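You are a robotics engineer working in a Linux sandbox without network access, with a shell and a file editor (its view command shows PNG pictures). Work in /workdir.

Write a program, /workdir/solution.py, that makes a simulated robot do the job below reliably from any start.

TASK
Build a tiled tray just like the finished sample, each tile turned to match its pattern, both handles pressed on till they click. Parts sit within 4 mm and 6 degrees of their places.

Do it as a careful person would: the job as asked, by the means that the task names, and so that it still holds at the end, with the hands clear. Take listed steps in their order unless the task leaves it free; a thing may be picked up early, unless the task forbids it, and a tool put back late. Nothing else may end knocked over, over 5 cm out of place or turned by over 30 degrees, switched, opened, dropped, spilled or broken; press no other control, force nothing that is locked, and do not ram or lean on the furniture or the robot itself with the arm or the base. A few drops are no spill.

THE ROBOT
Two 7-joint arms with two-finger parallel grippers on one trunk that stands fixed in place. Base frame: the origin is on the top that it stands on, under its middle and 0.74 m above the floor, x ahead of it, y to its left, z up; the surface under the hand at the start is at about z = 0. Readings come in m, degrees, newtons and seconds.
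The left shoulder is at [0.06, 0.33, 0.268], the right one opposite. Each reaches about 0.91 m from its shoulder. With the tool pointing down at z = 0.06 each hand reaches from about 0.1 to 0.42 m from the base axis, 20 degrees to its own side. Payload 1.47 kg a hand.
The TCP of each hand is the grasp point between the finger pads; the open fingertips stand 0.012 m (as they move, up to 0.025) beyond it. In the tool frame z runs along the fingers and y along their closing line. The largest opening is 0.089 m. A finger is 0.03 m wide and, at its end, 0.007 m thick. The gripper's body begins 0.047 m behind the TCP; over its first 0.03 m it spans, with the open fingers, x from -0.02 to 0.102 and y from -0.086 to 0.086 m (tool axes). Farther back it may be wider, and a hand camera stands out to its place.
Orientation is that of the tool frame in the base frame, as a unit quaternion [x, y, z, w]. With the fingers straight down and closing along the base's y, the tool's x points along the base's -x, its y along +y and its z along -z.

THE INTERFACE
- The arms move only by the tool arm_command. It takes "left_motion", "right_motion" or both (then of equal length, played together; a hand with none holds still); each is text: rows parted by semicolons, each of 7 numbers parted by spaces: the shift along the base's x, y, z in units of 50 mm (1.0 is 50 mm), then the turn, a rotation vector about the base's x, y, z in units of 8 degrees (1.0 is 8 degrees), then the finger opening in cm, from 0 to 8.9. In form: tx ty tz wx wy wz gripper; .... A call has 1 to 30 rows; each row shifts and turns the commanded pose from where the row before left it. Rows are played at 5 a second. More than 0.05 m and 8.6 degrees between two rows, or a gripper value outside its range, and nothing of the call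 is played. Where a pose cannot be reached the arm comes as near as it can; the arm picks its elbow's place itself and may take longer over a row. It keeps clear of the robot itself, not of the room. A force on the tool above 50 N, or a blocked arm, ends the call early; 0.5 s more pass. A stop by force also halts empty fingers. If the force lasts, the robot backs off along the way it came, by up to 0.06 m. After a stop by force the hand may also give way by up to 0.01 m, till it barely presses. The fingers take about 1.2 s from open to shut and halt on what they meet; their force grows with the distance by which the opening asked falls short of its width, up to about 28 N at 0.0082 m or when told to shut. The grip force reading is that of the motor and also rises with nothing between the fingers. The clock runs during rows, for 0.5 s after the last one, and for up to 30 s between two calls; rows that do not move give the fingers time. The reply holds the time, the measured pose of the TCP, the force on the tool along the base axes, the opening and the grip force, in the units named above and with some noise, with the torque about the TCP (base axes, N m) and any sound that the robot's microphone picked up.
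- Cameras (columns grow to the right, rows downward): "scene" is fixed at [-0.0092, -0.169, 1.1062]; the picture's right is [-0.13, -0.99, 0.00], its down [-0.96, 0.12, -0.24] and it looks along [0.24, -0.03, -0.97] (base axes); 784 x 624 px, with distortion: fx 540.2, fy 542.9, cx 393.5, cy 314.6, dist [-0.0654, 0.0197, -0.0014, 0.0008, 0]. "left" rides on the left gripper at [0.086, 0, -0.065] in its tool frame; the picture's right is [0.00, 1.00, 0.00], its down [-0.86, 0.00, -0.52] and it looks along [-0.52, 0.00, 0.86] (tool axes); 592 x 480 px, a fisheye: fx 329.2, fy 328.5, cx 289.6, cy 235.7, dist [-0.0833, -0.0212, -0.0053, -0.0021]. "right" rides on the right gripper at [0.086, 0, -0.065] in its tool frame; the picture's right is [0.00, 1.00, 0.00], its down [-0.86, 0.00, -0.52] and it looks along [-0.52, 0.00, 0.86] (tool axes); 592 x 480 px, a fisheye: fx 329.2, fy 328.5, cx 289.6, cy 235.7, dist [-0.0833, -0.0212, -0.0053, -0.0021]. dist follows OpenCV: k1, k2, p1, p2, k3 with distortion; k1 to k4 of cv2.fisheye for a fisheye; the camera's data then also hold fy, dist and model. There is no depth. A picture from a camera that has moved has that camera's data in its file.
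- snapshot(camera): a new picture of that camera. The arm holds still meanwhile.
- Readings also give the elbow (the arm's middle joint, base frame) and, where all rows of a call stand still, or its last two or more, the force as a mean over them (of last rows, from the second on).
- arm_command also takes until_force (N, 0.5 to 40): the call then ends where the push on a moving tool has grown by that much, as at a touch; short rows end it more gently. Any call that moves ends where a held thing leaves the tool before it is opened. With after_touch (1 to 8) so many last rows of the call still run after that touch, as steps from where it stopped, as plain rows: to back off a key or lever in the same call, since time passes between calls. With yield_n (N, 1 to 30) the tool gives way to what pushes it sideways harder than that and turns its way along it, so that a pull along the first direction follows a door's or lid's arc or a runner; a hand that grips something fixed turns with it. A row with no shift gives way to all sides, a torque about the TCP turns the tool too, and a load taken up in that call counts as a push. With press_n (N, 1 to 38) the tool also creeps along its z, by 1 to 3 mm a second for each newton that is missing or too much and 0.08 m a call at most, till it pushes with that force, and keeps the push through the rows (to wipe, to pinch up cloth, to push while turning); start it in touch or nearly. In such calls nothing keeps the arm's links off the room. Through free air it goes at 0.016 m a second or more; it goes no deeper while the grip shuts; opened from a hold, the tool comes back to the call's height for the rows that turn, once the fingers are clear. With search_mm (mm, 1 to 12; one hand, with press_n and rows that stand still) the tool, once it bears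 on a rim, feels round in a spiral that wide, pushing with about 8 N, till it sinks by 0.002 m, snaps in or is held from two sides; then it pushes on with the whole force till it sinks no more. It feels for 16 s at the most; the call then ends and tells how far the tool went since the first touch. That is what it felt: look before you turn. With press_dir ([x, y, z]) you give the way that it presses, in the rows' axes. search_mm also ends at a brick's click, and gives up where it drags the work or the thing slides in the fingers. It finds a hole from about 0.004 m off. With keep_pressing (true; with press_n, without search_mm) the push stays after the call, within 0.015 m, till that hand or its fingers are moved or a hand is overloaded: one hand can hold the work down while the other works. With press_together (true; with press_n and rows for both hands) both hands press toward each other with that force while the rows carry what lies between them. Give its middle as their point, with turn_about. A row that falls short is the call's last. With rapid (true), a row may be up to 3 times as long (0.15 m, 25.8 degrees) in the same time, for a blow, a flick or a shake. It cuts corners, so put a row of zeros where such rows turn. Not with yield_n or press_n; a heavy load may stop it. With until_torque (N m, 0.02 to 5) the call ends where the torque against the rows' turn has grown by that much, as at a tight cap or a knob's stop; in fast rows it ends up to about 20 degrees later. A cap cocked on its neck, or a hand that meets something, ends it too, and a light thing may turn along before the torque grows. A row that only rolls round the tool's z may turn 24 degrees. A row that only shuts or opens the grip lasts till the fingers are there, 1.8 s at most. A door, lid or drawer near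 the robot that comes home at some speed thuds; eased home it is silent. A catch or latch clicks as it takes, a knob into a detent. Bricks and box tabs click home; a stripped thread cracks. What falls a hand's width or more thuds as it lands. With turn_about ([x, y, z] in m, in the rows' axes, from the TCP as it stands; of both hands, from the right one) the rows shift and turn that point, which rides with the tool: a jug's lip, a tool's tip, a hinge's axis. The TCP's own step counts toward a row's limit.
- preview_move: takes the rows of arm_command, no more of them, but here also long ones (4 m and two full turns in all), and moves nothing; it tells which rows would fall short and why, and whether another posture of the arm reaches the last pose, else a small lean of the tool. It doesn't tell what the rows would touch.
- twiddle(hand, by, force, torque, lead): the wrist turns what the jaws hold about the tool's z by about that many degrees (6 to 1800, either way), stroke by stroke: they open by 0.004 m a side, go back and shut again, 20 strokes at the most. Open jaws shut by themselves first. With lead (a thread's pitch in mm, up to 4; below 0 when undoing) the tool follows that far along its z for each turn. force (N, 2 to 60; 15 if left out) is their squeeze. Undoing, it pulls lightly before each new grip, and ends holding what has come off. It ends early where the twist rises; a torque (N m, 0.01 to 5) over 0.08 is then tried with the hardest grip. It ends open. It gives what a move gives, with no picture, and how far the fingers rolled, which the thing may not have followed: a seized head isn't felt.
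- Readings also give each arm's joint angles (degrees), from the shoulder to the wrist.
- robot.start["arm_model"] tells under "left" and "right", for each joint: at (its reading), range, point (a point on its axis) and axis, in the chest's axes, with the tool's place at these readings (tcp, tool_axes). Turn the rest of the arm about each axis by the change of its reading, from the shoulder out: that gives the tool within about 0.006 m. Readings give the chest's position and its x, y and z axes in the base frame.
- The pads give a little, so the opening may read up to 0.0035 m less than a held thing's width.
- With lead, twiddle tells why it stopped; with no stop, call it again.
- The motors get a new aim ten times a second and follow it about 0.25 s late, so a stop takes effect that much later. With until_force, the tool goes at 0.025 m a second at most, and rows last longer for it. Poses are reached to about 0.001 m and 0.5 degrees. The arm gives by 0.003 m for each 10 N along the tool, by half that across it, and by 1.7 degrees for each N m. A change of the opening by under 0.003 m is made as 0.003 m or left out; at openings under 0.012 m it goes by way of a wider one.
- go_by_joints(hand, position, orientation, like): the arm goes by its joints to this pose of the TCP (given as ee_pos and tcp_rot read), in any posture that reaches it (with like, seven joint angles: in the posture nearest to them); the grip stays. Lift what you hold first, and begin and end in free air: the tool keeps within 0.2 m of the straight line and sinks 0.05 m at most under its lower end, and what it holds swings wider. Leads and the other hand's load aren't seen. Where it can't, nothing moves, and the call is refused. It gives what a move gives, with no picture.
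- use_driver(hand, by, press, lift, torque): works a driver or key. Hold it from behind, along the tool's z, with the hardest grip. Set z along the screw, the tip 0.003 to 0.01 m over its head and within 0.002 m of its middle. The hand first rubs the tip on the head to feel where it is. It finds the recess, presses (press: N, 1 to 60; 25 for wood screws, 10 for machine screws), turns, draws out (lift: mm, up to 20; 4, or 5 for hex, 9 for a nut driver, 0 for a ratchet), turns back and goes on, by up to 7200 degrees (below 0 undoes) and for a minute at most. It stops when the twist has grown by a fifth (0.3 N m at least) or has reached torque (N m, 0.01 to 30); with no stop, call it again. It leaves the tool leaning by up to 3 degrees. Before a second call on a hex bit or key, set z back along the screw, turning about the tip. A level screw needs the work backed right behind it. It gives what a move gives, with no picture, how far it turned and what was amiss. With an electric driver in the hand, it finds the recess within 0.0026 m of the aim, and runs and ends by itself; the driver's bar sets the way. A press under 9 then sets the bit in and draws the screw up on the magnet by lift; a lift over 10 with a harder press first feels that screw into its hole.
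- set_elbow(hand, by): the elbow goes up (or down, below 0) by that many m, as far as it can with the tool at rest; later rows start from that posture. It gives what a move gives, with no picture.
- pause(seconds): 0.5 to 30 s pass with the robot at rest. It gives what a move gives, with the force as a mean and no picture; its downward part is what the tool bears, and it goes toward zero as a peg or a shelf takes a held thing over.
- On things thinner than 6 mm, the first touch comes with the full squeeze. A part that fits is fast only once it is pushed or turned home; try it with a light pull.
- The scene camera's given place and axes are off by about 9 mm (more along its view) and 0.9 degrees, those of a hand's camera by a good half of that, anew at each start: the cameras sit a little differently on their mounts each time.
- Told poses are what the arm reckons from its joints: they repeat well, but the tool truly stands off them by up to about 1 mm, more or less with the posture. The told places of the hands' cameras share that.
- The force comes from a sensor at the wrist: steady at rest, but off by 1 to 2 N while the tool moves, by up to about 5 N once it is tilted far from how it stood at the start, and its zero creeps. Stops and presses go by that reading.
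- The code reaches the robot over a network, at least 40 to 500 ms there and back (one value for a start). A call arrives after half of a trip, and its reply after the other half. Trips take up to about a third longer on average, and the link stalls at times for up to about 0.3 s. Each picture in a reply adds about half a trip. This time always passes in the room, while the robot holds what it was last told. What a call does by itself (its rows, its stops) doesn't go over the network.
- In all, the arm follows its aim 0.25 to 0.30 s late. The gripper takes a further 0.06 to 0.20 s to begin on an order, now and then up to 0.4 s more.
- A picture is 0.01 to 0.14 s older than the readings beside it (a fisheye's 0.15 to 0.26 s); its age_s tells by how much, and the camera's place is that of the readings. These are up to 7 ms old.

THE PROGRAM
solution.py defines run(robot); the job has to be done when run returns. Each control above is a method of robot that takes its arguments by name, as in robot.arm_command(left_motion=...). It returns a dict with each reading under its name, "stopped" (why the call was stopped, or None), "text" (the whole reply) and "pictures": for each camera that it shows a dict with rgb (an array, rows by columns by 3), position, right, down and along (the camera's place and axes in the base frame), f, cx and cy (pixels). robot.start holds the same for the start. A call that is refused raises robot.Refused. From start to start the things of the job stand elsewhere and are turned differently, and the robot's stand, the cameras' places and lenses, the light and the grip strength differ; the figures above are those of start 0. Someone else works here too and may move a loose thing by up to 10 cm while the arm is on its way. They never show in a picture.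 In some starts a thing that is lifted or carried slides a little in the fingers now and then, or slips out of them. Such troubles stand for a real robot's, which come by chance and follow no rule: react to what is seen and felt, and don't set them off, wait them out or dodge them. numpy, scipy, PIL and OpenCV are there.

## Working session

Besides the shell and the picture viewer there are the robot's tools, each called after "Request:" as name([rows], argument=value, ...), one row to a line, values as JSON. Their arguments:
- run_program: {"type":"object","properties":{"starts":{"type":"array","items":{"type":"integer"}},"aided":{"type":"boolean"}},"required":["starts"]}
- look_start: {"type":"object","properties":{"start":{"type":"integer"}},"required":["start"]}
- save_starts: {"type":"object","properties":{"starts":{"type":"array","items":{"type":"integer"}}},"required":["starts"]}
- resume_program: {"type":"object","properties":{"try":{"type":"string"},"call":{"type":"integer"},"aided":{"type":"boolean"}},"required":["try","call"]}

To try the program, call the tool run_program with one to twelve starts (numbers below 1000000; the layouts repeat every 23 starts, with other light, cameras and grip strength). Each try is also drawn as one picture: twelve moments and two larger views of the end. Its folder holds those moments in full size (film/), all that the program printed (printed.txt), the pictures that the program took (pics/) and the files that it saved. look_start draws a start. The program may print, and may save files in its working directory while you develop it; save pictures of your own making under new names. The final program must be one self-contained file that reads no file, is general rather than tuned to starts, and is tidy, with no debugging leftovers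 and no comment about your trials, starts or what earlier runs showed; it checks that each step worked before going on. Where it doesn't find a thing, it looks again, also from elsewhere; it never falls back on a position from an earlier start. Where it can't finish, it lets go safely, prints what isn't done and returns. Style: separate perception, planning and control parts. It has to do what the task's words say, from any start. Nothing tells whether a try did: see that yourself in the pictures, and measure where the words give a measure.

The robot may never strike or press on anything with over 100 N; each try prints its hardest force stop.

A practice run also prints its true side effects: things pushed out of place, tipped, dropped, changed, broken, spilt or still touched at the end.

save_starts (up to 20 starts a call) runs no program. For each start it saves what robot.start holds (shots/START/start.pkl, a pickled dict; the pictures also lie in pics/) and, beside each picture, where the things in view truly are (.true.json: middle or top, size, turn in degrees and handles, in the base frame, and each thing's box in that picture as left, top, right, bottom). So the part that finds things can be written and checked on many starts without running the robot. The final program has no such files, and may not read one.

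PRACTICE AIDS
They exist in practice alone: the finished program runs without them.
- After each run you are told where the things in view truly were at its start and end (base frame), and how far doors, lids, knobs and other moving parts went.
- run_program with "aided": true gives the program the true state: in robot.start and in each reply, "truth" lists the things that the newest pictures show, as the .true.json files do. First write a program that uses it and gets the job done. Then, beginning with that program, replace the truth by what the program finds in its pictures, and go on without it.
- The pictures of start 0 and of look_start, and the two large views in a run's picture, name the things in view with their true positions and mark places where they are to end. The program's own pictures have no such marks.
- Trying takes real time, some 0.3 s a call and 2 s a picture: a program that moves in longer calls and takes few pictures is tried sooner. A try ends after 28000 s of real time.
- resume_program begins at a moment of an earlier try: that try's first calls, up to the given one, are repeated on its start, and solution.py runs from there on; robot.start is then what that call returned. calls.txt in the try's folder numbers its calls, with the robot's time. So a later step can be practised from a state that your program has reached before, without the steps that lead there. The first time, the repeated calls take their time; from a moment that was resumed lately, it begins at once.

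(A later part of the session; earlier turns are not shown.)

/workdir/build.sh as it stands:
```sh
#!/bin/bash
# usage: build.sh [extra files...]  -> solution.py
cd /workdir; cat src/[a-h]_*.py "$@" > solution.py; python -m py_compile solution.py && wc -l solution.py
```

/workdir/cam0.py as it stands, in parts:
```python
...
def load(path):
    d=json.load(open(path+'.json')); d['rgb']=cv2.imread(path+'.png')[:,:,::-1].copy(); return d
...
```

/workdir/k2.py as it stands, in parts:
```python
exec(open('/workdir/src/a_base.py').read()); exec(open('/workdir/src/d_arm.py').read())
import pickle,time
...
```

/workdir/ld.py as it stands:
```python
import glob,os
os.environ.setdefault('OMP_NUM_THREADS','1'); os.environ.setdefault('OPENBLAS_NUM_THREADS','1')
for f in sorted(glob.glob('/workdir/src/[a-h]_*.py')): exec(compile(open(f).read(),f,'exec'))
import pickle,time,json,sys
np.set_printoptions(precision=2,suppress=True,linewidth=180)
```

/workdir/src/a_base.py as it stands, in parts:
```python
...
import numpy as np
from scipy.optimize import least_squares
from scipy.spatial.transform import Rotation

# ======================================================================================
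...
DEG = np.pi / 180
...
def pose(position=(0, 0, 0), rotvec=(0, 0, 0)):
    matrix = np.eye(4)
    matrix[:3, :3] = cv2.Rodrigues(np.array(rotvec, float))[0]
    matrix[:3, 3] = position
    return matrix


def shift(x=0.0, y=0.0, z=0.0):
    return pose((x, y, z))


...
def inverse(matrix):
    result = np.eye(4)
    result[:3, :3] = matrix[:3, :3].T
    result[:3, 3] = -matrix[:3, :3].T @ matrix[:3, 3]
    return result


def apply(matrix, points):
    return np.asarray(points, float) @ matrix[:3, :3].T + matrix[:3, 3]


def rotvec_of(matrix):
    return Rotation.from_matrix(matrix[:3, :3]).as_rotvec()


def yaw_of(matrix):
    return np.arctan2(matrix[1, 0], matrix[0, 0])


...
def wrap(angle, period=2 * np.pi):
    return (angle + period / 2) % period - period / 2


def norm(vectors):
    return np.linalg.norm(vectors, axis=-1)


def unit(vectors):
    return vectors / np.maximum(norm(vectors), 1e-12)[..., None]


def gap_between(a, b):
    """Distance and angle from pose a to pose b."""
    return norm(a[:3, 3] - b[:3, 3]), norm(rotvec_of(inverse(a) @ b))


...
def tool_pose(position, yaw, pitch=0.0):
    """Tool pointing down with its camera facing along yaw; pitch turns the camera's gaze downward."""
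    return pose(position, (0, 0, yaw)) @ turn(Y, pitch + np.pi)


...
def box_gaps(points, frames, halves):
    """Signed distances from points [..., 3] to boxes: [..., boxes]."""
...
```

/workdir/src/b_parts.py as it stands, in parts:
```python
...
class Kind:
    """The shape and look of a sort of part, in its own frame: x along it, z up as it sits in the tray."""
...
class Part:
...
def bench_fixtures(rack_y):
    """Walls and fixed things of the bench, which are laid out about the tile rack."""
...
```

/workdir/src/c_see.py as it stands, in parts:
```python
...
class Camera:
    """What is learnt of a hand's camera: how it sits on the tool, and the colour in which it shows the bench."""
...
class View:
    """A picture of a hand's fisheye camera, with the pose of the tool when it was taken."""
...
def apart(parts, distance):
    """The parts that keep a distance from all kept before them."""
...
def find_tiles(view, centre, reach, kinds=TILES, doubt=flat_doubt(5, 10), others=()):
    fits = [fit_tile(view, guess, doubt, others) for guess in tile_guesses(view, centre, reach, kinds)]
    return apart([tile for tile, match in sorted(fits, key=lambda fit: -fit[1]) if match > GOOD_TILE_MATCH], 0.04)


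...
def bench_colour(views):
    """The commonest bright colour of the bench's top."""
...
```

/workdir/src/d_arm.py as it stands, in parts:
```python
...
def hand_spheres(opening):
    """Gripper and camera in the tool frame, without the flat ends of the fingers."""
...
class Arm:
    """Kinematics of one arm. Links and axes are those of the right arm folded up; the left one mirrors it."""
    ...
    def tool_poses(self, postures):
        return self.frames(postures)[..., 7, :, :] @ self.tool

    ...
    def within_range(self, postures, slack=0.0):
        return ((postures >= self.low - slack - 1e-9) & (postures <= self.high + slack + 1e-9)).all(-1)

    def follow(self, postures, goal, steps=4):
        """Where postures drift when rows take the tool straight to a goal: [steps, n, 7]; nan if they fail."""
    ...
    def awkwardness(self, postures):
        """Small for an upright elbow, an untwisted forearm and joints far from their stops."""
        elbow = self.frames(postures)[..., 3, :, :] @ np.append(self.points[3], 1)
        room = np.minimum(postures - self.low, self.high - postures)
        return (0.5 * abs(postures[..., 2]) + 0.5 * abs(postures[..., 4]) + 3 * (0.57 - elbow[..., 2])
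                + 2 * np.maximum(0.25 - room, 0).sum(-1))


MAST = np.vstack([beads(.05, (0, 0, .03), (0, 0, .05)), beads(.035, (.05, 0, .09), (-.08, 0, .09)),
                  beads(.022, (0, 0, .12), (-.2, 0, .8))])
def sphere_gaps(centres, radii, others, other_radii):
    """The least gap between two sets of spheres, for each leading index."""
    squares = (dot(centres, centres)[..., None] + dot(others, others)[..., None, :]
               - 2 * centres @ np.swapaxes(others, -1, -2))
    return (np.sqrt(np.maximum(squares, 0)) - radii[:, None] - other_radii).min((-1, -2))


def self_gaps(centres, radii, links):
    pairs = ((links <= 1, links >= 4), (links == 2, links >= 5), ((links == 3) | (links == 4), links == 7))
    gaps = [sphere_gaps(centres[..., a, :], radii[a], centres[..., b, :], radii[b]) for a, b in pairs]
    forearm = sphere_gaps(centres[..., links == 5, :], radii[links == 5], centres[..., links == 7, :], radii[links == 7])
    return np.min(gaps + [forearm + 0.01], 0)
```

```bash
cd /workdir && cat >> src/d_arm.py <<'E'


class Obstacles:
    """All that one arm has to keep clear of."""

    def __init__(self, arm, fixtures, parts, other_arm_spheres):
        self.arm, self.other = arm, other_arm_spheres
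        self.fixtures = boxes_of([Part(Kind("", "", fixtures), np.eye(4))]) if fixtures else None
        self.parts = boxes_of(parts) if parts else None

    def gaps(self, postures, hand):
        """For each posture, the room to spare toward tall things, and toward the bench and the parts on it."""
        centres, radii, links = self.arm.spheres(postures, hand)
        gap = self_gaps(centres, radii, links) - 0.012
        centres, radii = centres[..., links > 1, :], radii[links > 1]
        tall = [gap, sphere_gaps(centres, radii, MAST[:, :3], MAST[:, 3]) - 0.012,
                sphere_gaps(centres, radii, *self.other) - 0.025]
        if self.fixtures:
            tall.append((box_gaps(centres, *self.fixtures).min(-1) - radii).min(-1) - 0.008)
        low = centres[..., 2] - radii
        near = low < 0.1
        if self.parts and near.any():
            low[near] = np.minimum(low, -radii + np.inf)[near]
            low[near] = np.minimum(low[near], box_gaps(centres[near], *self.parts).min(-1)
                                   - np.broadcast_to(radii, low.shape)[near])
        return np.min(tall, 0), low.min(-1)

    def clear(self, postures, hand, above=0.0):
        tall, low = self.gaps(postures, hand)
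        return (tall > 0) & (low > above)


def boxes_of(parts):
    solids = [(part.pose @ solid.frame, solid.half) for part in parts for solid in part.kind.solids]
    return tuple(np.array(column) for column in zip(*solids))


class Reach:
    """A way to use an arm: the tool's poses from the first on, the posture for the first, and what it costs."""

    def __init__(self, poses, cost=0.0, **details):
        self.poses, self.cost, self.posture = poses, cost, None
        self.__dict__.update(details)


def travel(a, b):
    return norm((a - b) * (1, 1, .7, 1, .7, .5, .35))


def best_reach(obstacles, options, hand, start=None):
    """The cheapest option for which the arm has a posture that is clear all along; None if there is none."""
    arm = obstacles.arm
    postures = [arm.postures(option.poses[0]) for option in options]
    owners = np.repeat(np.arange(len(options)), [len(found) for found in postures])
    if not len(owners):
        return None
    postures = np.vstack(postures)
    costs = arm.awkwardness(postures) + np.array([option.cost for option in options])[owners]
    if start is not None:
        costs += 0.5 * travel(postures, start)
    best, order = None, np.argsort(costs)
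    for batch in np.array_split(order, len(order) // 40 + 1):
        if best and costs[batch[0]] > best.cost:
            break
        batch = batch[obstacles.clear(postures[batch], hand)]
        for owner in np.unique(owners[batch]):
            chosen = batch[owners[batch] == owner]
            trail = postures[chosen][None]
            for goal in options[owner].poses[1:]:
                alive = np.isfinite(trail[-1]).all(-1)
                chosen, trail = chosen[alive], trail[:, alive]
                if len(chosen):
                    trail = np.concatenate([trail, arm.follow(trail[-1], goal)])
            alive = arm.within_range(trail, 2 * DEG).all(0)
            if not alive.any():
                continue
            chosen, trail = chosen[alive], trail[:, alive]
            tall, low = (gap.min(0) for gap in obstacles.gaps(trail, hand))
            total = np.where((tall > 0) & (low > 0), costs[chosen] + 50 * np.maximum(0.025 - tall, 0), np.inf)
            if total.min() < (best.cost if best else np.inf):
                best = Reach(**{k: v for k, v in vars(options[owner]).items() if k != "cost"}, cost=total.min())
                best.posture = postures[chosen[total.argmin()]]
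    return best


def plan_route(obstacles, start, goal, hand):
    """Postures to pass on the way to a goal, each leg straight in the joints; None if no way is clear."""
    arm = obstacles.arm
    ends = np.array([start, goal])
    tall_floor, low_floor = (min(want, gap.min() - 0.003) for want, gap in zip((0.005, 0.012), obstacles.gaps(ends, hand)))

    @functools.lru_cache(None)
    def leg_clear(i, j):
        postures = np.linspace(nodes[i], nodes[j], int(travel(nodes[i], nodes[j]) / 0.06) + 4)
        tall, low = obstacles.gaps(postures, hand)
        path = arm.tool_poses(postures)[:, :3, 3]
        along = unit(path[-1] - path[0])
        nearest = path[0] + np.clip((path - path[0]) @ along, 0, norm(path[-1] - path[0]))[:, None] * along
        return (tall.min() > tall_floor and low.min() > low_floor and norm(path - nearest).max() < 0.17
                and path[:, 2].min() > min(path[0, 2], path[-1, 2]) - 0.035)

    nodes = [start, goal]
    if leg_clear(0, 1):
        return [goal]
    stops = [arm.follow(end[None], shift(z=rise) @ arm.tool_poses(end))[-1, 0] for end in ends for rise in (0.04, 0.12, 0.22)]
    for share, lean, bend in itertools.product((0, .25, .5, .75, 1), (-25, -5, 15), (110, 140)):
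        swing, roll = ((1 - share) * start + share * goal)[[0, 6]]
        heading = (1 - share) * (start[0] + start[2]) + share * (goal[0] + goal[2])
        stops.append(np.array([heading, lean * DEG, 0, bend * DEG, 0, (180 + lean - bend) * DEG, roll]))
        stops.append(np.array([swing, lean * DEG, heading - swing, bend * DEG, 0, (180 + lean - bend) * DEG, roll]))
    stops = np.array(stops)
    stops = stops[arm.within_range(stops, 2 * DEG)]
    nodes += list(stops[obstacles.clear(stops, hand, 0.012)])
    lengths = travel(np.array(nodes)[:, None], np.array(nodes)[None]) + 0.3
    for _ in range(400):
        total, before = dijkstra(lengths, indices=0, return_predecessors=True)
        if total[1] > 100:
            return None
        path = [1]
        while path[0] != 0:
            path.insert(0, before[path[0]])
        blocked = next(((i, j) for i, j in zip(path, path[1:]) if not leg_clear(i, j)), None)
        if blocked is None:
            return [nodes[i] for i in path[1:]]
        lengths[blocked] = 1000
    return None


def viewing_options(target, distance, unlike=None):
    """Tool poses from which the camera has a point in its clear field; costlier if turned like a given yaw."""
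    options = []
    in_tool = apply(NOMINAL_MOUNT, np.array([0, -np.sin(12 * DEG), np.cos(12 * DEG)]) * distance)
    for yaw, pitch in itertools.product(np.arange(0, 360, 30) * DEG, (0, 15 * DEG, -15 * DEG)):
        tool = tool_pose((0, 0, 0), yaw, pitch)
        tool[:3, 3] = target - apply(tool, in_tool)
        cost = 0.0 if pitch >= 0 else 0.8
        if unlike is not None:
            cost += sum(3 * max(1 - abs(wrap(yaw - other)) / (75 * DEG), 0) for other in unlike)
        options.append(Reach([tool], cost, yaw=yaw))
    return options


E
sed -i 's/^            low\[near\] = np.minimum(low, -radii + np.inf)\[near\]\n//' src/d_arm.py
python - <<'E'
s=open('/workdir/src/d_arm.py').read()
s=s.replace("            low[near] = np.minimum(low, -radii + np.inf)[near]\n","")
open('/workdir/src/d_arm.py','w').write(s)
s=open('/workdir/src/a_base.py').read()
s=s.replace("from scipy.optimize import least_squares\n","from scipy.optimize import least_squares\nfrom scipy.sparse.csgraph import dijkstra\n")
open('/workdir/src/a_base.py','w').write(s)
E
cat > src/f_hand.py <<'E'
# ======================================================================================
# Control: one hand
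# ======================================================================================

WIDE_OPEN = 0.089


class Trouble(Exception):
    """A step did not work out."""


class Hand:
    """An arm with its gripper and camera."""

    def __init__(self, robot, side, readings):
        self.robot, self.side, self.readings = robot, side, readings
        self.arm = Arm(side, robot.start["arm_model"][side])
        self.camera = Camera()
        self.opening = WIDE_OPEN
        self.held = None  # a Part, with its pose in the tool frame

    def reading(self, name):
        return np.array(self.readings[f"{self.side}_{name}"], float)

    @property
    def tool(self):
        return pose(self.reading("ee_pos"), Rotation.from_quat(self.reading("tcp_rot")).as_rotvec())

    @property
    def posture(self):
        return self.reading("joint angles") * DEG

    @property
    def width(self):
        return float(self.reading("gripper_width"))

    def spheres(self):
        return np.vstack([hand_spheres(self.width)] + ([part_spheres(self.held)] if self.held else []))

    def _note(self, reply):
        self.readings.update(reply)
        return reply["stopped"]

    def view_of(self, picture):
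        return View(picture, self.camera, self.reading("ee_pos"), self.width)

    def look(self):
        return self.view_of(self.robot.snapshot(camera=self.side)["pictures"][self.side])

    def go(self, posture):
        """Goes straight in the joints to a posture."""
        goal = self.arm.tool_poses(posture)
        try:
            reply = self.robot.go_by_joints(hand=self.side, position=goal[:3, 3].tolist(), like=(posture / DEG).tolist(),
                                            orientation=Rotation.from_matrix(goal[:3, :3]).as_quat().tolist())
        except self.robot.Refused as refusal:
            raise Trouble(f"the {self.side} arm cannot go there: {refusal}")
        if self._note(reply) or gap_between(self.tool, goal)[0] > 0.01:
            raise Trouble(f"the {self.side} arm was stopped on its way: {reply['stopped']}")

    def move(self, *goals, step=0.02, start=None, rest=0, **options):
        """Takes the tool straight from pose to pose; a number among the goals sets the opening there.

        Gives the reason if the move was stopped.
        """
        rows, last = [], self.tool if start is None else start
        for goal in goals:
            if np.ndim(goal) == 0:
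                self.opening = goal
                rows.append(np.r_[np.zeros(6), goal * 100])
                continue
            slide, spin = goal[:3, 3] - last[:3, 3], rotvec_of(goal @ inverse(last))
            count = min(int(max(norm(slide) / step, norm(spin) / (7 * DEG))) + 1, 26)
            rows += [np.r_[slide / 0.05 / count, spin / (8 * DEG) / count, self.opening * 100]] * count
            last = goal
        rows += [np.r_[np.zeros(6), self.opening * 100]] * rest
        for first in range(0, len(rows), 30):
            motion = ";".join(" ".join(f"{value:.5f}" for value in row) for row in rows[first:first + 30])
            stopped = self._note(self.robot.arm_command(**{f"{self.side}_motion": motion}, **options))
            if stopped:
                return stopped
        return None


def part_spheres(part):
    """Small spheres along a part's edges, for checking the way on which it is carried."""
    points = [apply(part.pose @ solid.frame, np.array(list(itertools.product(
        *(np.linspace(-half, half, int(half / 0.025) + 2) if half > 0.0075 else [0] for half in solid.half)))))
        for solid in part.kind.solids]
    return np.c_[np.vstack(points), np.full(sum(map(len, points)), 0.005)]


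E
cat > src/g_cell.py <<'E'
# ======================================================================================
# Control: both hands at the bench
# ======================================================================================

RACK_X = 0.33


class Cell:
    """The two hands, and what is known of the bench and the parts on it."""

    def __init__(self, robot):
        readings = dict(robot.start)
        self.left, self.right = self.hands = [Hand(robot, side, readings) for side in ("left", "right")]
        self.first_views = [hand.view_of(robot.start["pictures"][hand.side]) for hand in self.hands]
        self.fixtures, self.parts, self.rack = [], [], None

    def other(self, hand):
        return self.left if hand is self.right else self.right

    def obstacles(self, hand, ignore=()):
        other = self.other(hand)
        spheres = other.arm.spheres(other.posture, other.spheres())[:2]
        return Obstacles(hand.arm, self.fixtures, [part for part in self.parts if part not in ignore], spheres)

    def plan(self, hand, options, ignore=()):
        return best_reach(self.obstacles(hand, ignore), options, hand.spheres(), hand.posture)

    def travel_to(self, hand, posture):
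        route = plan_route(self.obstacles(hand), hand.posture, posture, hand.spheres())
        if route is None:
            raise Trouble(f"no clear way for the {hand.side} arm")
        for stop in route:
            hand.go(stop)

    def look_at(self, hand, target, distance, unlike=None):
        """Takes a picture of a point from about that far; gives it with the yaw from which it was taken."""
        reach = self.plan(hand, viewing_options(target, distance, unlike))
        if reach is None:
            raise Trouble(f"the {hand.side} hand cannot look at {np.round(target, 2)}")
        self.travel_to(hand, reach.posture)
        return hand.look(), reach.yaw

    def park(self, hand):
        """Takes a hand up and out of the other one's way."""
        outward = 1 if hand is self.left else -1
        options = [Reach([tool_pose(hand.arm.base + (0.3 * np.cos(heading), 0.3 * np.sin(heading), 0.3), heading + yaw)],
                         -2 * outward * heading)
                   for heading in outward * np.arange(0, 71, 10) * DEG for yaw in np.array([90, 180, 270]) * DEG]
        reach = self.plan(hand, options)
        if reach is None:
            raise Trouble(f"no place to park the {hand.side} hand")
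        self.travel_to(hand, reach.posture)

    def find_rack(self):
        """Finds the twelve tiles, and by them the bench's fixtures."""
        hand, view = self.left, self.first_views[0]
        for each, first in zip(self.hands, self.first_views):
            each.camera.white = bench_colour([first])
        tiles = find_tiles(view, np.array([RACK_X, view.eye[1], TILE_ON_RACK]), 0.3)
        for attempt in range(6):
            if tiles:
                places = np.array([tile.pose[:3, 3] for tile in tiles])
                self.rack = np.array([RACK_X, np.mean(places[:, 1]), TILE_ON_RACK])
                self.fixtures = bench_fixtures(self.rack[1])
            if len(tiles) == 12:
                self.parts = tiles
                return
            target = self.rack if tiles else np.array([RACK_X, 0.3 - 0.1 * attempt, TILE_ON_RACK])
            view, _ = self.look_at(hand, target, 0.32, [yaw_of(view.tool) + np.pi] if attempt else None)
            tiles = apart(find_tiles(view, target, 0.3) + tiles, 0.04)
        raise Trouble(f"found {len(tiles)} of the twelve tiles")

    def calibrate(self, hand):
        """Looks at the tiles from all sides to find how the hand's camera sits."""
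        centre = self.rack.copy()
        toward = hand.arm.base - centre
        centre[:2] += unit(toward[:2]) * np.clip(norm(toward[:2]) - 0.45, -0.04, 0.12)
        views, yaws = [], []
        for count, distance in enumerate((0.15, 0.15, 0.15, 0.15, 0.2, 0.26, 0.15, 0.2, 0.15)):
            view, yaw = self.look_at(hand, centre, distance, yaws[-3:])
            views.append(view)
            yaws.append(yaw)
            if count >= 5:
                hand.camera.white = bench_colour(views + self.first_views[self.hands.index(hand):][:1])
                print(hand.side, calibrate(hand.camera, views, centre))
                if hand.camera.calibrated:
                    return views
        raise Trouble(f"could not calibrate the {hand.side} camera")


E
cat > dev.py <<'E'

# ---- development wrapper ----
import pickle, time, traceback
np.set_printoptions(precision=4, suppress=True, linewidth=170)
class Recorder:
    def __init__(s, robot):
        s.robot, s.start, s.Refused, s.log = robot, robot.start, robot.Refused, [('start', {}, robot.start)]
    def __getattr__(s, name):
        def call(**kw):
            try: r = getattr(s.robot, name)(**kw)
            except s.Refused as e:
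                s.log.append((name, kw, str(e))); print('   #%d %s REFUSED %s' % (len(s.log) - 1, name, e)); raise
            s.log.append((name, kw, r))
            h = kw.get('hand') or ('left' if 'left_motion' in kw else 'right')
            if name != 'snapshot':
                q = np.array(r[h + '_joint angles'])
                more = (' offlike %.0f' % abs(q - kw['like']).max()) if 'like' in kw else ' ' + str({k: v for k, v in kw.items() if 'motion' not in k} or '')
                extra = {k: v for k, v in r.items() if not k.startswith(('left', 'right', 'chest', 'stopped', 'hardest', 'stops so')) and k not in ('t', 'text', 'pictures', 'truth')}
                print('   #%d t%.0f %s %s p%s q%s F%s w%.1f/%.0f%s %s %s' % (len(s.log) - 1, r['t'], name[:3], h[0], (np.array(r[h + '_ee_pos']) * 1000).round(1), q.round().astype(int), r[h + '_contact_force'], r[h + '_gripper_width'] * 1000, r[h + '_gripper_force'], more, (r['stopped'] or '')[:150], extra or ''))
            else: print('   #%d snap' % (len(s.log) - 1))
            return r
        return call
_run = run
def run(robot):
    rec = Recorder(robot); t0 = time.process_time()
    try: _run(rec)
    except Exception: traceback.print_exc(); print(traceback.format_exc())
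    print('cpu %.0f' % (time.process_time() - t0))
    if not getattr(robot, 'replay', False): pickle.dump(rec.log, open('log.pkl', 'wb'))
E
cat > x1.py <<'E'
def run(robot):
    c=Cell(robot); c.find_rack(); print('rack',c.rack)
    L,R=c.hands; ry=c.rack[1]
    if ry>0.15:
        c.park(R); c.calibrate(L)
        near=sorted(c.parts,key=lambda p:norm(p.pose[:2,3]-L.arm.base[:2]))[:2]
        for t in near:
            for ks in ((0,2),(1,3)):
                o=[Reach([tool_pose(t.pose[:3,3]+Z*z,yaw_of(t.pose)+k*np.pi/2) for z in(.07,.03)]) for k in ks]
                L.move(.062); r=c.plan(L,o)
                if r is None: print('none'); continue
                print('cost',r.cost,r.posture/DEG,L.arm.follow(r.posture[None],r.poses[1])[-1]/DEG)
                try:
                    c.travel_to(L,r.posture); L.look(); L.move(r.poses[1],until_force=5); print('err',gap_between(L.tool,r.poses[1])); L.move(r.poses[0])
                except Trouble as e: print(e)
    c.park(L); c.calibrate(R)
    for x,y in [(.2,-.25),(.42,-.25),(.45,-.5),(.42,-.72),(.15,-.72),(.2,-.5)]:
        try: c.look_at(R,np.array([x,ry+y,0]),.36)
        except Trouble as e: print(e)
    for w in (.062,.03,.016,0): R.move(w); R.look()
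E
./build.sh x1.py dev.py
cat > mock.py <<'E'
"""kinematic stand-in for the robot: pictures come from start only"""
E
cat > t12.py <<'E'
exec(open('/workdir/ld.py').read())
class Mock:
    class Refused(Exception): pass
    def __init__(s,S): s.start=S; s.r=dict(S); s.n=0
    def go_by_joints(s,hand,position,orientation,like):
        s.r[hand+'_ee_pos']=position; s.r[hand+'_tcp_rot']=orientation; s.r[hand+'_joint angles']=like; s.n+=1; print('   go',hand,np.array(position),np.round(like)); return s.r
    def snapshot(s,camera): return s.start
for s in map(int,sys.argv[1:]):
    S=pickle.load(open(f'shots/{s}/start.pkl','rb')); m=Mock(S); c=Cell(m); t=time.time()
    th=[t for t in json.load(open(f'shots/{s}/pics/000_left.true.json'))['things'] if 'tile' in t['name']]; ry=np.mean([t['centre'][1] for t in th])
    c.rack=np.array([.33,ry,.017]); c.fixtures=bench_fixtures(ry); L,R=c.hands; print(s,ry)
    c.look_at(L,c.rack,.32); c.park(R); c.park(L)
    centre=c.rack.copy(); toward = R.arm.base - centre; centre[:2] += unit(toward[:2]) * np.clip(norm(toward[:2]) - 0.45, -0.04, 0.12); y=[]
    for d in (.15,.15,.15,.15,.2,.26): y.append(c.look_at(R,centre,d,y[-3:])[1])
    print(np.array(y)/DEG)
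    for x,y in [(.2,-.25),(.42,-.25),(.45,-.5),(.42,-.72),(.15,-.72),(.2,-.5)]:
        try: c.look_at(R,np.array([x,ry+y,0]),.36)
        except Trouble as e: print(e)
    print(time.time()-t)
E
python t12.py 0 7 10
```

```text
1037 solution.py
0 -0.052833333333333336
   go left [ 0.37 -0.05  0.25] [  52.   12.   -7.   97.   12.   82. -138.]
   go right [ 0.16 -0.61  0.3 ] [-70. -35.   0. 137.   0.  79.  90.]
   go left [0.54 0.19 0.32] [  16.   -5.    0.  110.    0.   65. -126.]
   go left [0.16 0.61 0.3 ] [-70. -35.  -0. 137.  -0.  79. -90.]
   go right [ 0.55 -0.21  0.38] [  4. -25.  10. 140.   0.  15. -13.]
   go right [ 0.36 -0.06  0.09] [ 28.  -0.  14. 142.   0.  38. -48.]
   go right [ 0.4  -0.02  0.09] [  45.    9.   -2.  131.    1.   41. -138.]
   go right [0.36 0.01 0.09] [ 55.   9.  -6. 131.   1.  41. 138.]
   go right [ 0.3  -0.02  0.08] [ 41.  -4.  14. 151. -26.  26.  78.]
   go right [ 0.36 -0.04  0.14] [ 21.  -4.  23. 137.   2.  47. -48.]
   go right [ 0.36 -0.02  0.2 ] [  12.   -7.   33.  129.    5.   57. -138.]
[270.   0.  90. 180. 270.   0.]
   go right [ 0.24 -0.32  0.27] [   4.  -51.   -7.  147.    2.   96. -150.]
   go right [ 0.39 -0.29  0.28] [   4.  -28.    3.  135.    1.   73. -144.]
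   go right [ 0.45 -0.52  0.28] [  -9.   -9.  -16.  118.   -3.   70. -114.]
   go right [ 0.44 -0.75  0.28] [ -47.   16.   -1.   88.    0.   75. -108.]
   go right [ 0.18 -0.76  0.28] [ -49.   -7.  -24.  116.   -3.   70. -102.]
   go right [ 0.2  -0.59  0.27] [ -43.  -25.  -20.  131.   -1.   86. -150.]
1.142286777496338
7 0.34933333333333333
   go left [0.33 0.33 0.25] [  0. -42.  -0. 148.  -0.  74. -90.]
   go right [ 0.34 -0.43  0.3 ] [-20. -35.  -0. 137.  -0.  79. -90.]
   go left [0.16 0.61 0.3 ] [-70. -35.  -0. 137.  -0.  79. -90.]
   go right [ 0.47 -0.16  0.15] [ 16.  -5.   6. 140.   0.  35. -60.]
   go right [0.29 0.18 0.08] [ 52.  21.  13. 120.   4.  25. -30.]
   go right [0.32 0.24 0.09] [  64.   38.    2.   86.   -1.   56. -114.]
   go right [0.27 0.24 0.1 ] [61. 39.  5. 83. 11. 65. 60.]
   go right [0.29 0.25 0.1 ] [ 67.  29.   0. 103.  10.  34. 150.]
   go right [0.29 0.19 0.13] [ 53.  16.  12. 118.   6.  33. -30.]
   go right [0.33 0.24 0.19] [  54.   42.    9.   63.    7.   83. -120.]
[270.   0. 180.  90. 270.   0.]
   go right [0.24 0.12 0.27] [  46.   12.   20.   94.    5.   87. -144.]
   go right [0.39 0.1  0.28] [  45.   12.    9.   94.   -2.   74. -126.]
   go right [ 0.43 -0.12  0.28] [ 37. -10.  -7. 119.  -1.  70. -90.]
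   go right [ 0.44 -0.34  0.28] [  5. -20.  -6. 129.  -2.  71. -60.]
   go right [ 0.17 -0.41  0.27] [ -34.  -60.   -6.  151.    1.  102. -156.]
   go right [ 0.24 -0.15  0.27] [  25.  -35.    9.  139.   13.   89. -150.]
1.0524578094482422
10 -0.1515
   go left [ 0.31 -0.15  0.25] [  44.   14.   21.   96.   -5.   71. -114.]
   go right [ 0.16 -0.61  0.3 ] [-70. -35.   0. 137.   0.  79.  90.]
   go left [0.55 0.35 0.32] [ -13.   -5.   10.  110.    0.   65. -102.]
   go left [0.16 0.61 0.3 ] [-70. -35.  -0. 137.  -0.  79. -90.]
   go right [ 0.34 -0.16  0.09] [ 29. -13.   2. 156.   1.  38. -30.]
   go right [ 0.33 -0.11  0.09] [ 25. -10.  14. 152.   4.  38.  66.]
   go right [ 0.38 -0.1   0.09] [ 44.  -1.  -8. 143.  -0.  38. 156.]
   go right [ 0.4  -0.15  0.09] [  48.   -4.  -19.  146.   -2.   38. -120.]
   go right [ 0.35 -0.15  0.14] [ 26. -17.   6. 150.   2.  47. -30.]
   go right [ 0.36 -0.13  0.2 ] [ 22. -19.  11. 141.   4.  58.  60.]
[240. 150.  60. 330. 240. 150.]
   go right [ 0.24 -0.38  0.27] [ -7. -50.   2. 148.  -7.  95. 144.]
   go right [ 0.39 -0.42  0.28] [ -7. -26.  -6. 134.  -3.  72. 138.]
   go right [ 0.42 -0.65  0.28] [-33.   1.  -9. 108.   0.  71. 138.]
   go right [ 0.42 -0.83  0.27] [-47.  18.  -5.  90.  -9.  61.  42.]
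   go right [ 0.12 -0.89  0.28] [-82.  17.  -2.  88.   1.  75.  66.]
   go right [ 0.22 -0.68  0.28] [-66. -18.   0. 128.   0.  71.  -6.]
1.0662999153137207
```

```bash
cd /workdir && sed -i 's/(180 + lean - bend)/(180 - lean - bend)/' src/d_arm.py && ./build.sh x1.py dev.py
```

```text
1037 solution.py
```

Request:
run_program(starts=[0,7,14,19,20,21,6,8,10,16,22,13])

```text
start 0: the program ran to its end; ended at 65 s after 37 calls; force stops 0; side effects: none; picture: runs/005_start0/film.png
truly, at the start (base frame, m): tray bottom middle [0.368, -0.434, 0.02], turned 91.0 degrees; corner tile middle [0.285, -0.052, 0.013], turned -87.0 degrees; border tile middle [0.203, -0.056, 0.013], turned -1.0 degrees; border tile middle [0.455, -0.052, 0.013], turned -180.0 degrees; corner tile middle [0.461, 0.029, 0.013], turned -5.0 degrees; border tile middle [0.366, 0.034, 0.013], turned -93.0 degrees; flower tile middle [0.285, -0.139, 0.013], turned 0.0 degrees; flower tile middle [0.37, -0.052, 0.013], turned 3.0 degrees; border tile middle [0.205, 0.037, 0.013], turned -88.0 degrees; corner tile middle [0.282, 0.034, 0.013], turned 3.0 degrees; border tile middle [0.208, -0.135, 0.013], turned 99.0 degrees; border tile middle [0.461, -0.137, 0.013], turned 179.0 degrees; corner tile middle [0.367, -0.145, 0.013], turned 3.0 degrees; long rail middle [0.174, -0.343, 0.01], turned -114.0 degrees; short rail middle [0.32, -0.63, 0.01], turned 0.0 degrees; long rail middle [0.242, -0.591, 0.01], turned -3.0 degrees
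truly, at the end (base frame, m): tray bottom middle [0.368, -0.434, 0.02], turned 91.0 degrees; corner tile middle [0.285, -0.052, 0.013], turned -87.0 degrees; border tile middle [0.203, -0.056, 0.013], turned -1.0 degrees; border tile middle [0.455, -0.052, 0.013], turned -180.0 degrees; corner tile middle [0.461, 0.029, 0.013], turned -5.0 degrees; border tile middle [0.366, 0.034, 0.013], turned -93.0 degrees; flower tile middle [0.285, -0.139, 0.013], turned 0.0 degrees; flower tile middle [0.37, -0.052, 0.013], turned 3.0 degrees; border tile middle [0.205, 0.037, 0.013], turned -88.0 degrees; corner tile middle [0.282, 0.034, 0.013], turned 3.0 degrees; border tile middle [0.208, -0.135, 0.013], turned 99.0 degrees; border tile middle [0.461, -0.137, 0.013], turned 179.0 degrees; corner tile middle [0.367, -0.145, 0.013], turned 3.0 degrees; long rail middle [0.174, -0.343, 0.01], turned -114.0 degrees; short rail middle [0.32, -0.63, 0.01], turned 0.0 degrees; long rail middle [0.242, -0.591, 0.01], turned -3.0 degrees
e 1  
   #2 snap
rack [ 0.33   -0.0557  0.017 ]
   #3 t10 go_ l p[495.5 203.1 303.8] q[  16   -5    1  110    0   75 -126] F[-0.3, 0.1, 0.1] w88.8/0 offlike 1  
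   #4 t13 go_ l p[162.9 611.8 299.5] q[-67 -36  -3 137  -2  79 -88] F[-0.3, -0.2, 0.0] w88.8/0 offlike 3  
   #5 t16 go_ r p[ 398.  -284.2  221.8] q[-14 -25  25 140   0  65  10] F[-0.4, -0.5, 0.1] w88.8/0 offlike 1  
   #6 t17 go_ r p[339.  -58.9  93.8] q[  7  -3  37 144   2  38 -17] F[-0.1, -0.4, -0.1] w88.8/0 offlike 1  
   #7 snap
   #8 t20 go_ r p[390.5 -45.6  93.4] q[  24    6   17  134   -3   40 -107] F[-0.6, -0.2, 0.0] w88.8/0 offlike 6  
   #9 snap
   #10 t27 go_ r p[358.5  10.3  93.6] q[ 50   8  -2 131   1  41 138] F[-0.5, -0.6, 0.0] w88.8/0 offlike 3  
   #11 snap
   #12 t28 go_ r p[309.7   0.6  81.6] q[ 54   4   4 140 -25  38 108] F[-0.4, -0.2, -0.3] w88.8/0 offlike 4  
   #13 snap
   #14 t32 go_ r p[332.2 -72.8 131.8] q[ 47 -18  -5 158   7  26 -24] F[-0.6, 0.4, 0.0] w88.8/0 offlike 0  
   #15 snap
   #16 t35 go_ r p[359.  -27.2 198.2] q[  64   -7  -19  129   -2   57 -103] F[-0.6, -0.1, -0.3] w88.8/0 offlike 5  
   #17 snap
right (np.float64(0.2005739588965154), 52, array([-0.0084, -0.0003, -0.0005, -0.003 , -0.0063,  0.    , -0.    ]))
   #18 t46 go_ r p[ 235.1 -326.6  274.5] q[   3  -51   -7  147    2   96 -151] F[-0.2, -0.6, -0.1] w88.8/0 offlike 1  
   #19 snap
   #20 t48 go_ r p[ 393.1 -289.7  275.2] q[   5  -28    1  135    1   73 -144] F[-0.4, -0.3, -0.2] w88.8/0 offlike 1  
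   #21 snap
   #22 t50 go_ r p[ 450.  -524.5  275.1] q[  -7   -8  -19  118   -2   70 -114] F[-0.3, -0.1, 0.2] w88.8/0 offlike 0  
   #23 snap
   #24 t52 go_ r p[ 435.6 -748.4  275.6] q[ -48   17   -1   88    0   76 -108] F[-0.2, -0.9, -0.3] w88.8/0 offlike 1  
   #25 snap
   #26 t55 go_ r p[ 130.7 -810.8  274.3] q[ -69   12  -19   93   12   88 -150] F[-0.3, 0.0, 0.0] w88.8/0 offlike 0  
   #27 snap
   #28 t58 go_ r p[ 200.1 -597.   274.4] q[ -56  -23   -9  130    3   86 -154] F[-0.3, -0.4, 0.0] w88.8/0 offlike 4  
   #29 snap
   #30 t60 arm r p[ 200.2 -597.   274.3] q[ -56  -23   -9  130    3   86 -154] F[-0.4, -0.3, -0.2] w62.0/0   
   #31 snap
   #32 t62 arm r p[ 199.4 -597.1  274.2] q[ -56  -23   -9  130    3   86 -154] F[-0.3, -0.4, -0.1] w30.0/0   
   #33 snap
   #34 t63 arm r p[ 199.4 -597.1  274.2] q[ -56  -23   -9  130    3   86 -154] F[-0.4, -0.3, 0.0] w15.9/0   
   #35 snap
   #36 t65 arm r p[ 199.4 -597.1  274.2] q[ -56  -23   -9  130    3   86 -154] F[-0.4, -0.4, 0.0] w0.0/23   
   #37 snap
cpu 15

start 7: the program ran to its end; ended at 128 s after 61 calls; force stops 0; side effects: none; picture: runs/005_start7/film.png
truly, at the start (base frame, m): tray bottom middle [0.278, 0.057, 0.02], turned -142.0 degrees; corner tile middle [0.283, 0.352, 0.013], turned -88.0 degrees; border tile middle [0.2, 0.348, 0.013], turned -4.0 degrees; border tile middle [0.455, 0.348, 0.013], turned -180.0 degrees; corner tile middle [0.455, 0.435, 0.013], turned -2.0 degrees; border tile middle [0.368, 0.437, 0.013], turned -88.0 degrees; flower tile middle [0.285, 0.261, 0.013], turned 0.0 degrees; flower tile middle [0.37, 0.348, 0.013], turned 3.0 degrees; border tile middle [0.203, 0.431, 0.013], turned -92.0 degrees; corner tile middle [0.285, 0.435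, 0.013], turned 1.0 degrees; border tile middle [0.195, 0.268, 0.013], turned 85.0 degrees; border tile middle [0.45, 0.268, 0.013], turned -178.0 degrees; corner tile middle [0.365, 0.261, 0.013], turned -1.0 degrees; long rail middle [0.32, -0.121, 0.01], turned -5.0 degrees; short rail middle [0.217, -0.229, 0.01], turned 168.0 degrees; long rail middle [0.274, -0.173, 0.01], turned -179.0 degrees
truly, at the end (base frame, m): tray bottom middle [0.278, 0.057, 0.02], turned -142.0 degrees; corner tile middle [0.283, 0.352, 0.013], turned -88.0 degrees; border tile middle [0.2, 0.348, 0.013], turned -4.0 degrees; border tile middle [0.455, 0.348, 0.013], turned -180.0 degrees; corner tile middle [0.455, 0.435, 0.013], turned -2.0 degrees; border tile middle [0.368, 0.437, 0.013], turned -88.0 degrees; flower tile middle [0.285, 0.261, 0.013], turned 0.0 degrees; flower tile middle [0.37, 0.348, 0.013], turned 3.0 degrees; border tile middle [0.203, 0.431, 0.013], turned -92.0 degrees; corner tile middle [0.285, 0.435, 0.013], turned 1.0 degrees; border tile middle [0.195, 0.268, 0.013], turned 85.0 degrees; border tile middle [0.45, 0.268, 0.013], turned -178.0 degrees; corner tile middle [0.365, 0.261, 0.013], turned -1.0 degrees; long rail middle [0.32, -0.121, 0.01], turned -5.0 degrees; short rail middle [0.217, -0.229, 0.01], turned 168.0 degrees; long rail middle [0.274, -0.173, 0.01], turned -179.0 degrees
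 moved
the left arm cannot go there: it found no way there; nothing moved
   #27 t62 go_ l p[388.3 230.5 234.4] q[  18  -25   -1  140    0   65 -107] F[0.0, 0.1, -0.1] w61.9/0 offlike 1  
   #28 t65 go_ l p[161.9 612.2 300.1] q[-67 -35  -3 136  -2  79 -89] F[0.0, 0.1, 0.1] w61.9/0 offlike 3  
   #29 t68 go_ r p[ 402.9 -325.4  233.7] q[ -2 -25   3 140   0  65 -75] F[-0.1, 0.3, 0.0] w88.7/0 offlike 1  
   #30 t71 go_ r p[286.4 178.1  81.8] q[ 51  21  14 121   4  25 -30] F[0.3, 0.0, 0.2] w88.7/0 offlike 1  
   #31 snap
   #32 t75 go_ r p[322.8 234.5  94.8] q[  62   37    4   87   -3   56 -113] F[0.2, 0.0, -0.1] w88.7/0 offlike 2  
   #33 snap
   #34 t80 go_ r p[269.4 234.7 100.9] q[60 38  6 85 11 64 60] F[0.1, -0.1, -0.2] w88.7/0 offlike 0  
   #35 snap
   #36 t84 go_ r p[285.7 250.1 100.7] q[ 67  29   0 104  10  33 150] F[0.2, 0.2, -0.2] w88.7/0 offlike 0  
   #37 snap
   #38 t89 go_ r p[285.6 181.9 132. ] q[ 51  16  14 119   5  33 -30] F[0.4, 0.1, -0.2] w88.7/0 offlike 1  
   #39 snap
   #40 t93 go_ r p[333.7 234.2 191.1] q[  54   41    8   64    8   82 -121] F[0.0, 0.0, -0.1] w88.7/0 offlike 2  
   #41 snap
right (np.float64(0.34884357239043856), 31, array([ 0.0017, -0.0075,  0.0032,  0.0007,  0.0095, -0.0057,  0.0001]))
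   #42 t101 go_ r p[235.5 115.8 275.1] q[  44   11   23   95    5   86 -144] F[0.3, -0.3, 0.2] w88.7/0 offlike 1  
   #43 snap
   #44 t104 go_ r p[387.6  96.  275.4] q[  38   12   16   95   -3   74 -125] F[0.1, 0.0, -0.3] w88.7/0 offlike 5  
   #45 snap
   #46 t107 go_ r p[ 485.2 -173.2  274.7] q[  15    4    0  104   10   84 -137] F[0.1, 0.1, -0.3] w88.7/0 offlike 8  
   #47 snap
   #48 t110 go_ r p[ 419.6 -342.   275.4] q[  3 -23  -4 132  -2  71 -90] F[0.2, 0.4, -0.2] w88.7/0 offlike 1  
   #49 snap
   #50 t114 go_ r p[ 170.5 -409.8  274.6] q[ -30  -59   -9  150   -1  102 -153] F[0.4, 0.1, -0.2] w88.7/0 offlike 4  
   #51 snap
   #52 t117 go_ r p[ 240.2 -153.5  274.3] q[  27  -35    7  139   12   89 -149] F[0.2, -0.1, -0.4] w88.7/0 offlike 1  
   #53 snap
   #54 t120 arm r p[ 241.  -154.1  274.6] q[  27  -35    7  139   12   89 -149] F[0.0, 0.1, -0.2] w61.9/0   
   #55 snap
   #56 t122 arm r p[ 241.  -154.1  274.6] q[  27  -35    7  139   12   89 -149] F[0.0, 0.0, -0.1] w30.1/0   
   #57 snap
   #58 t124 arm r p[ 241.  -154.1  274.6] q[  27  -35    7  139   12   89 -149] F[0.2, 0.0, -0.1] w16.0/0   
   #59 snap
   #60 t127 arm r p[ 241.  -154.1  274.5] q[  27  -35    7  139   12   89 -149] F[0.1, 0.1, -0.2] w0.0/23   
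   #61 snap
cpu 18

start 14: the program ran to its end; ended at 60 s after 36 calls; force stops 0; side effects: none; picture: runs/005_start14/film.png
truly, at the start (base frame, m): tray bottom middle [0.321, -0.205, 0.02], turned -7.0 degrees; corner tile middle [0.285, 0.048, 0.013], turned -87.0 degrees; border tile middle [0.2, 0.048, 0.013], turned -4.0 degrees; border tile middle [0.457, 0.05, 0.013], turned 177.0 degrees; corner tile middle [0.455, 0.135, 0.013], turned -2.0 degrees; border tile middle [0.37, 0.135, 0.013], turned -91.0 degrees; flower tile middle [0.285, -0.039, 0.013], turned 0.0 degrees; flower tile middle [0.37, 0.048, 0.013], turned 3.0 degrees; border tile middle [0.2, 0.135, 0.013], turned -92.0 degrees; corner tile middle [0.285, 0.135, 0.013], turned 1.0 degrees; border tile middle [0.2, -0.039, 0.013], turned 93.0 degrees; border tile middle [0.448, -0.035, 0.013], turned -179.0 degrees; corner tile middle [0.37, -0.043, 0.013], turned 7.0 degrees; long rail middle [0.294, -0.348, 0.01], turned 6.0 degrees; short rail middle [0.17, -0.51, 0.01], turned -152.0 degrees; long rail middle [0.271, -0.412, 0.01], turned 7.0 degrees
truly, at the end (base frame, m): tray bottom middle [0.321, -0.205, 0.02], turned -7.0 degrees; corner tile middle [0.285, 0.048, 0.013], turned -87.0 degrees; border tile middle [0.2, 0.048, 0.013], turned -4.0 degrees; border tile middle [0.457, 0.05, 0.013], turned 177.0 degrees; corner tile middle [0.455, 0.135, 0.013], turned -2.0 degrees; border tile middle [0.37, 0.135, 0.013], turned -91.0 degrees; flower tile middle [0.285, -0.039, 0.013], turned 0.0 degrees; flower tile middle [0.37, 0.048, 0.013], turned 3.0 degrees; border tile middle [0.2, 0.135, 0.013], turned -92.0 degrees; corner tile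 middle [0.285, 0.135, 0.013], turned 1.0 degrees; border tile middle [0.2, -0.039, 0.013], turned 93.0 degrees; border tile middle [0.448, -0.035, 0.013], turned -179.0 degrees; corner tile middle [0.37, -0.043, 0.013], turned 7.0 degrees; long rail middle [0.294, -0.348, 0.01], turned 6.0 degrees; short rail middle [0.17, -0.51, 0.01], turned -152.0 degrees; long rail middle [0.271, -0.412, 0.01], turned 7.0 degrees
   #1 t4 go_ l p[311.1  49.3 255.1] q[  47  -19    1  132    0   67 -132] F[0.1, 0.1, -0.2] w88.7/0 offlike 0  
   #2 snap
rack [0.33   0.0479 0.017 ]
   #3 t10 go_ l p[162.3 612.2 300.1] q[-67 -36  -2 137  -1  79 -88] F[0.1, -0.3, -0.1] w88.7/0 offlike 3  
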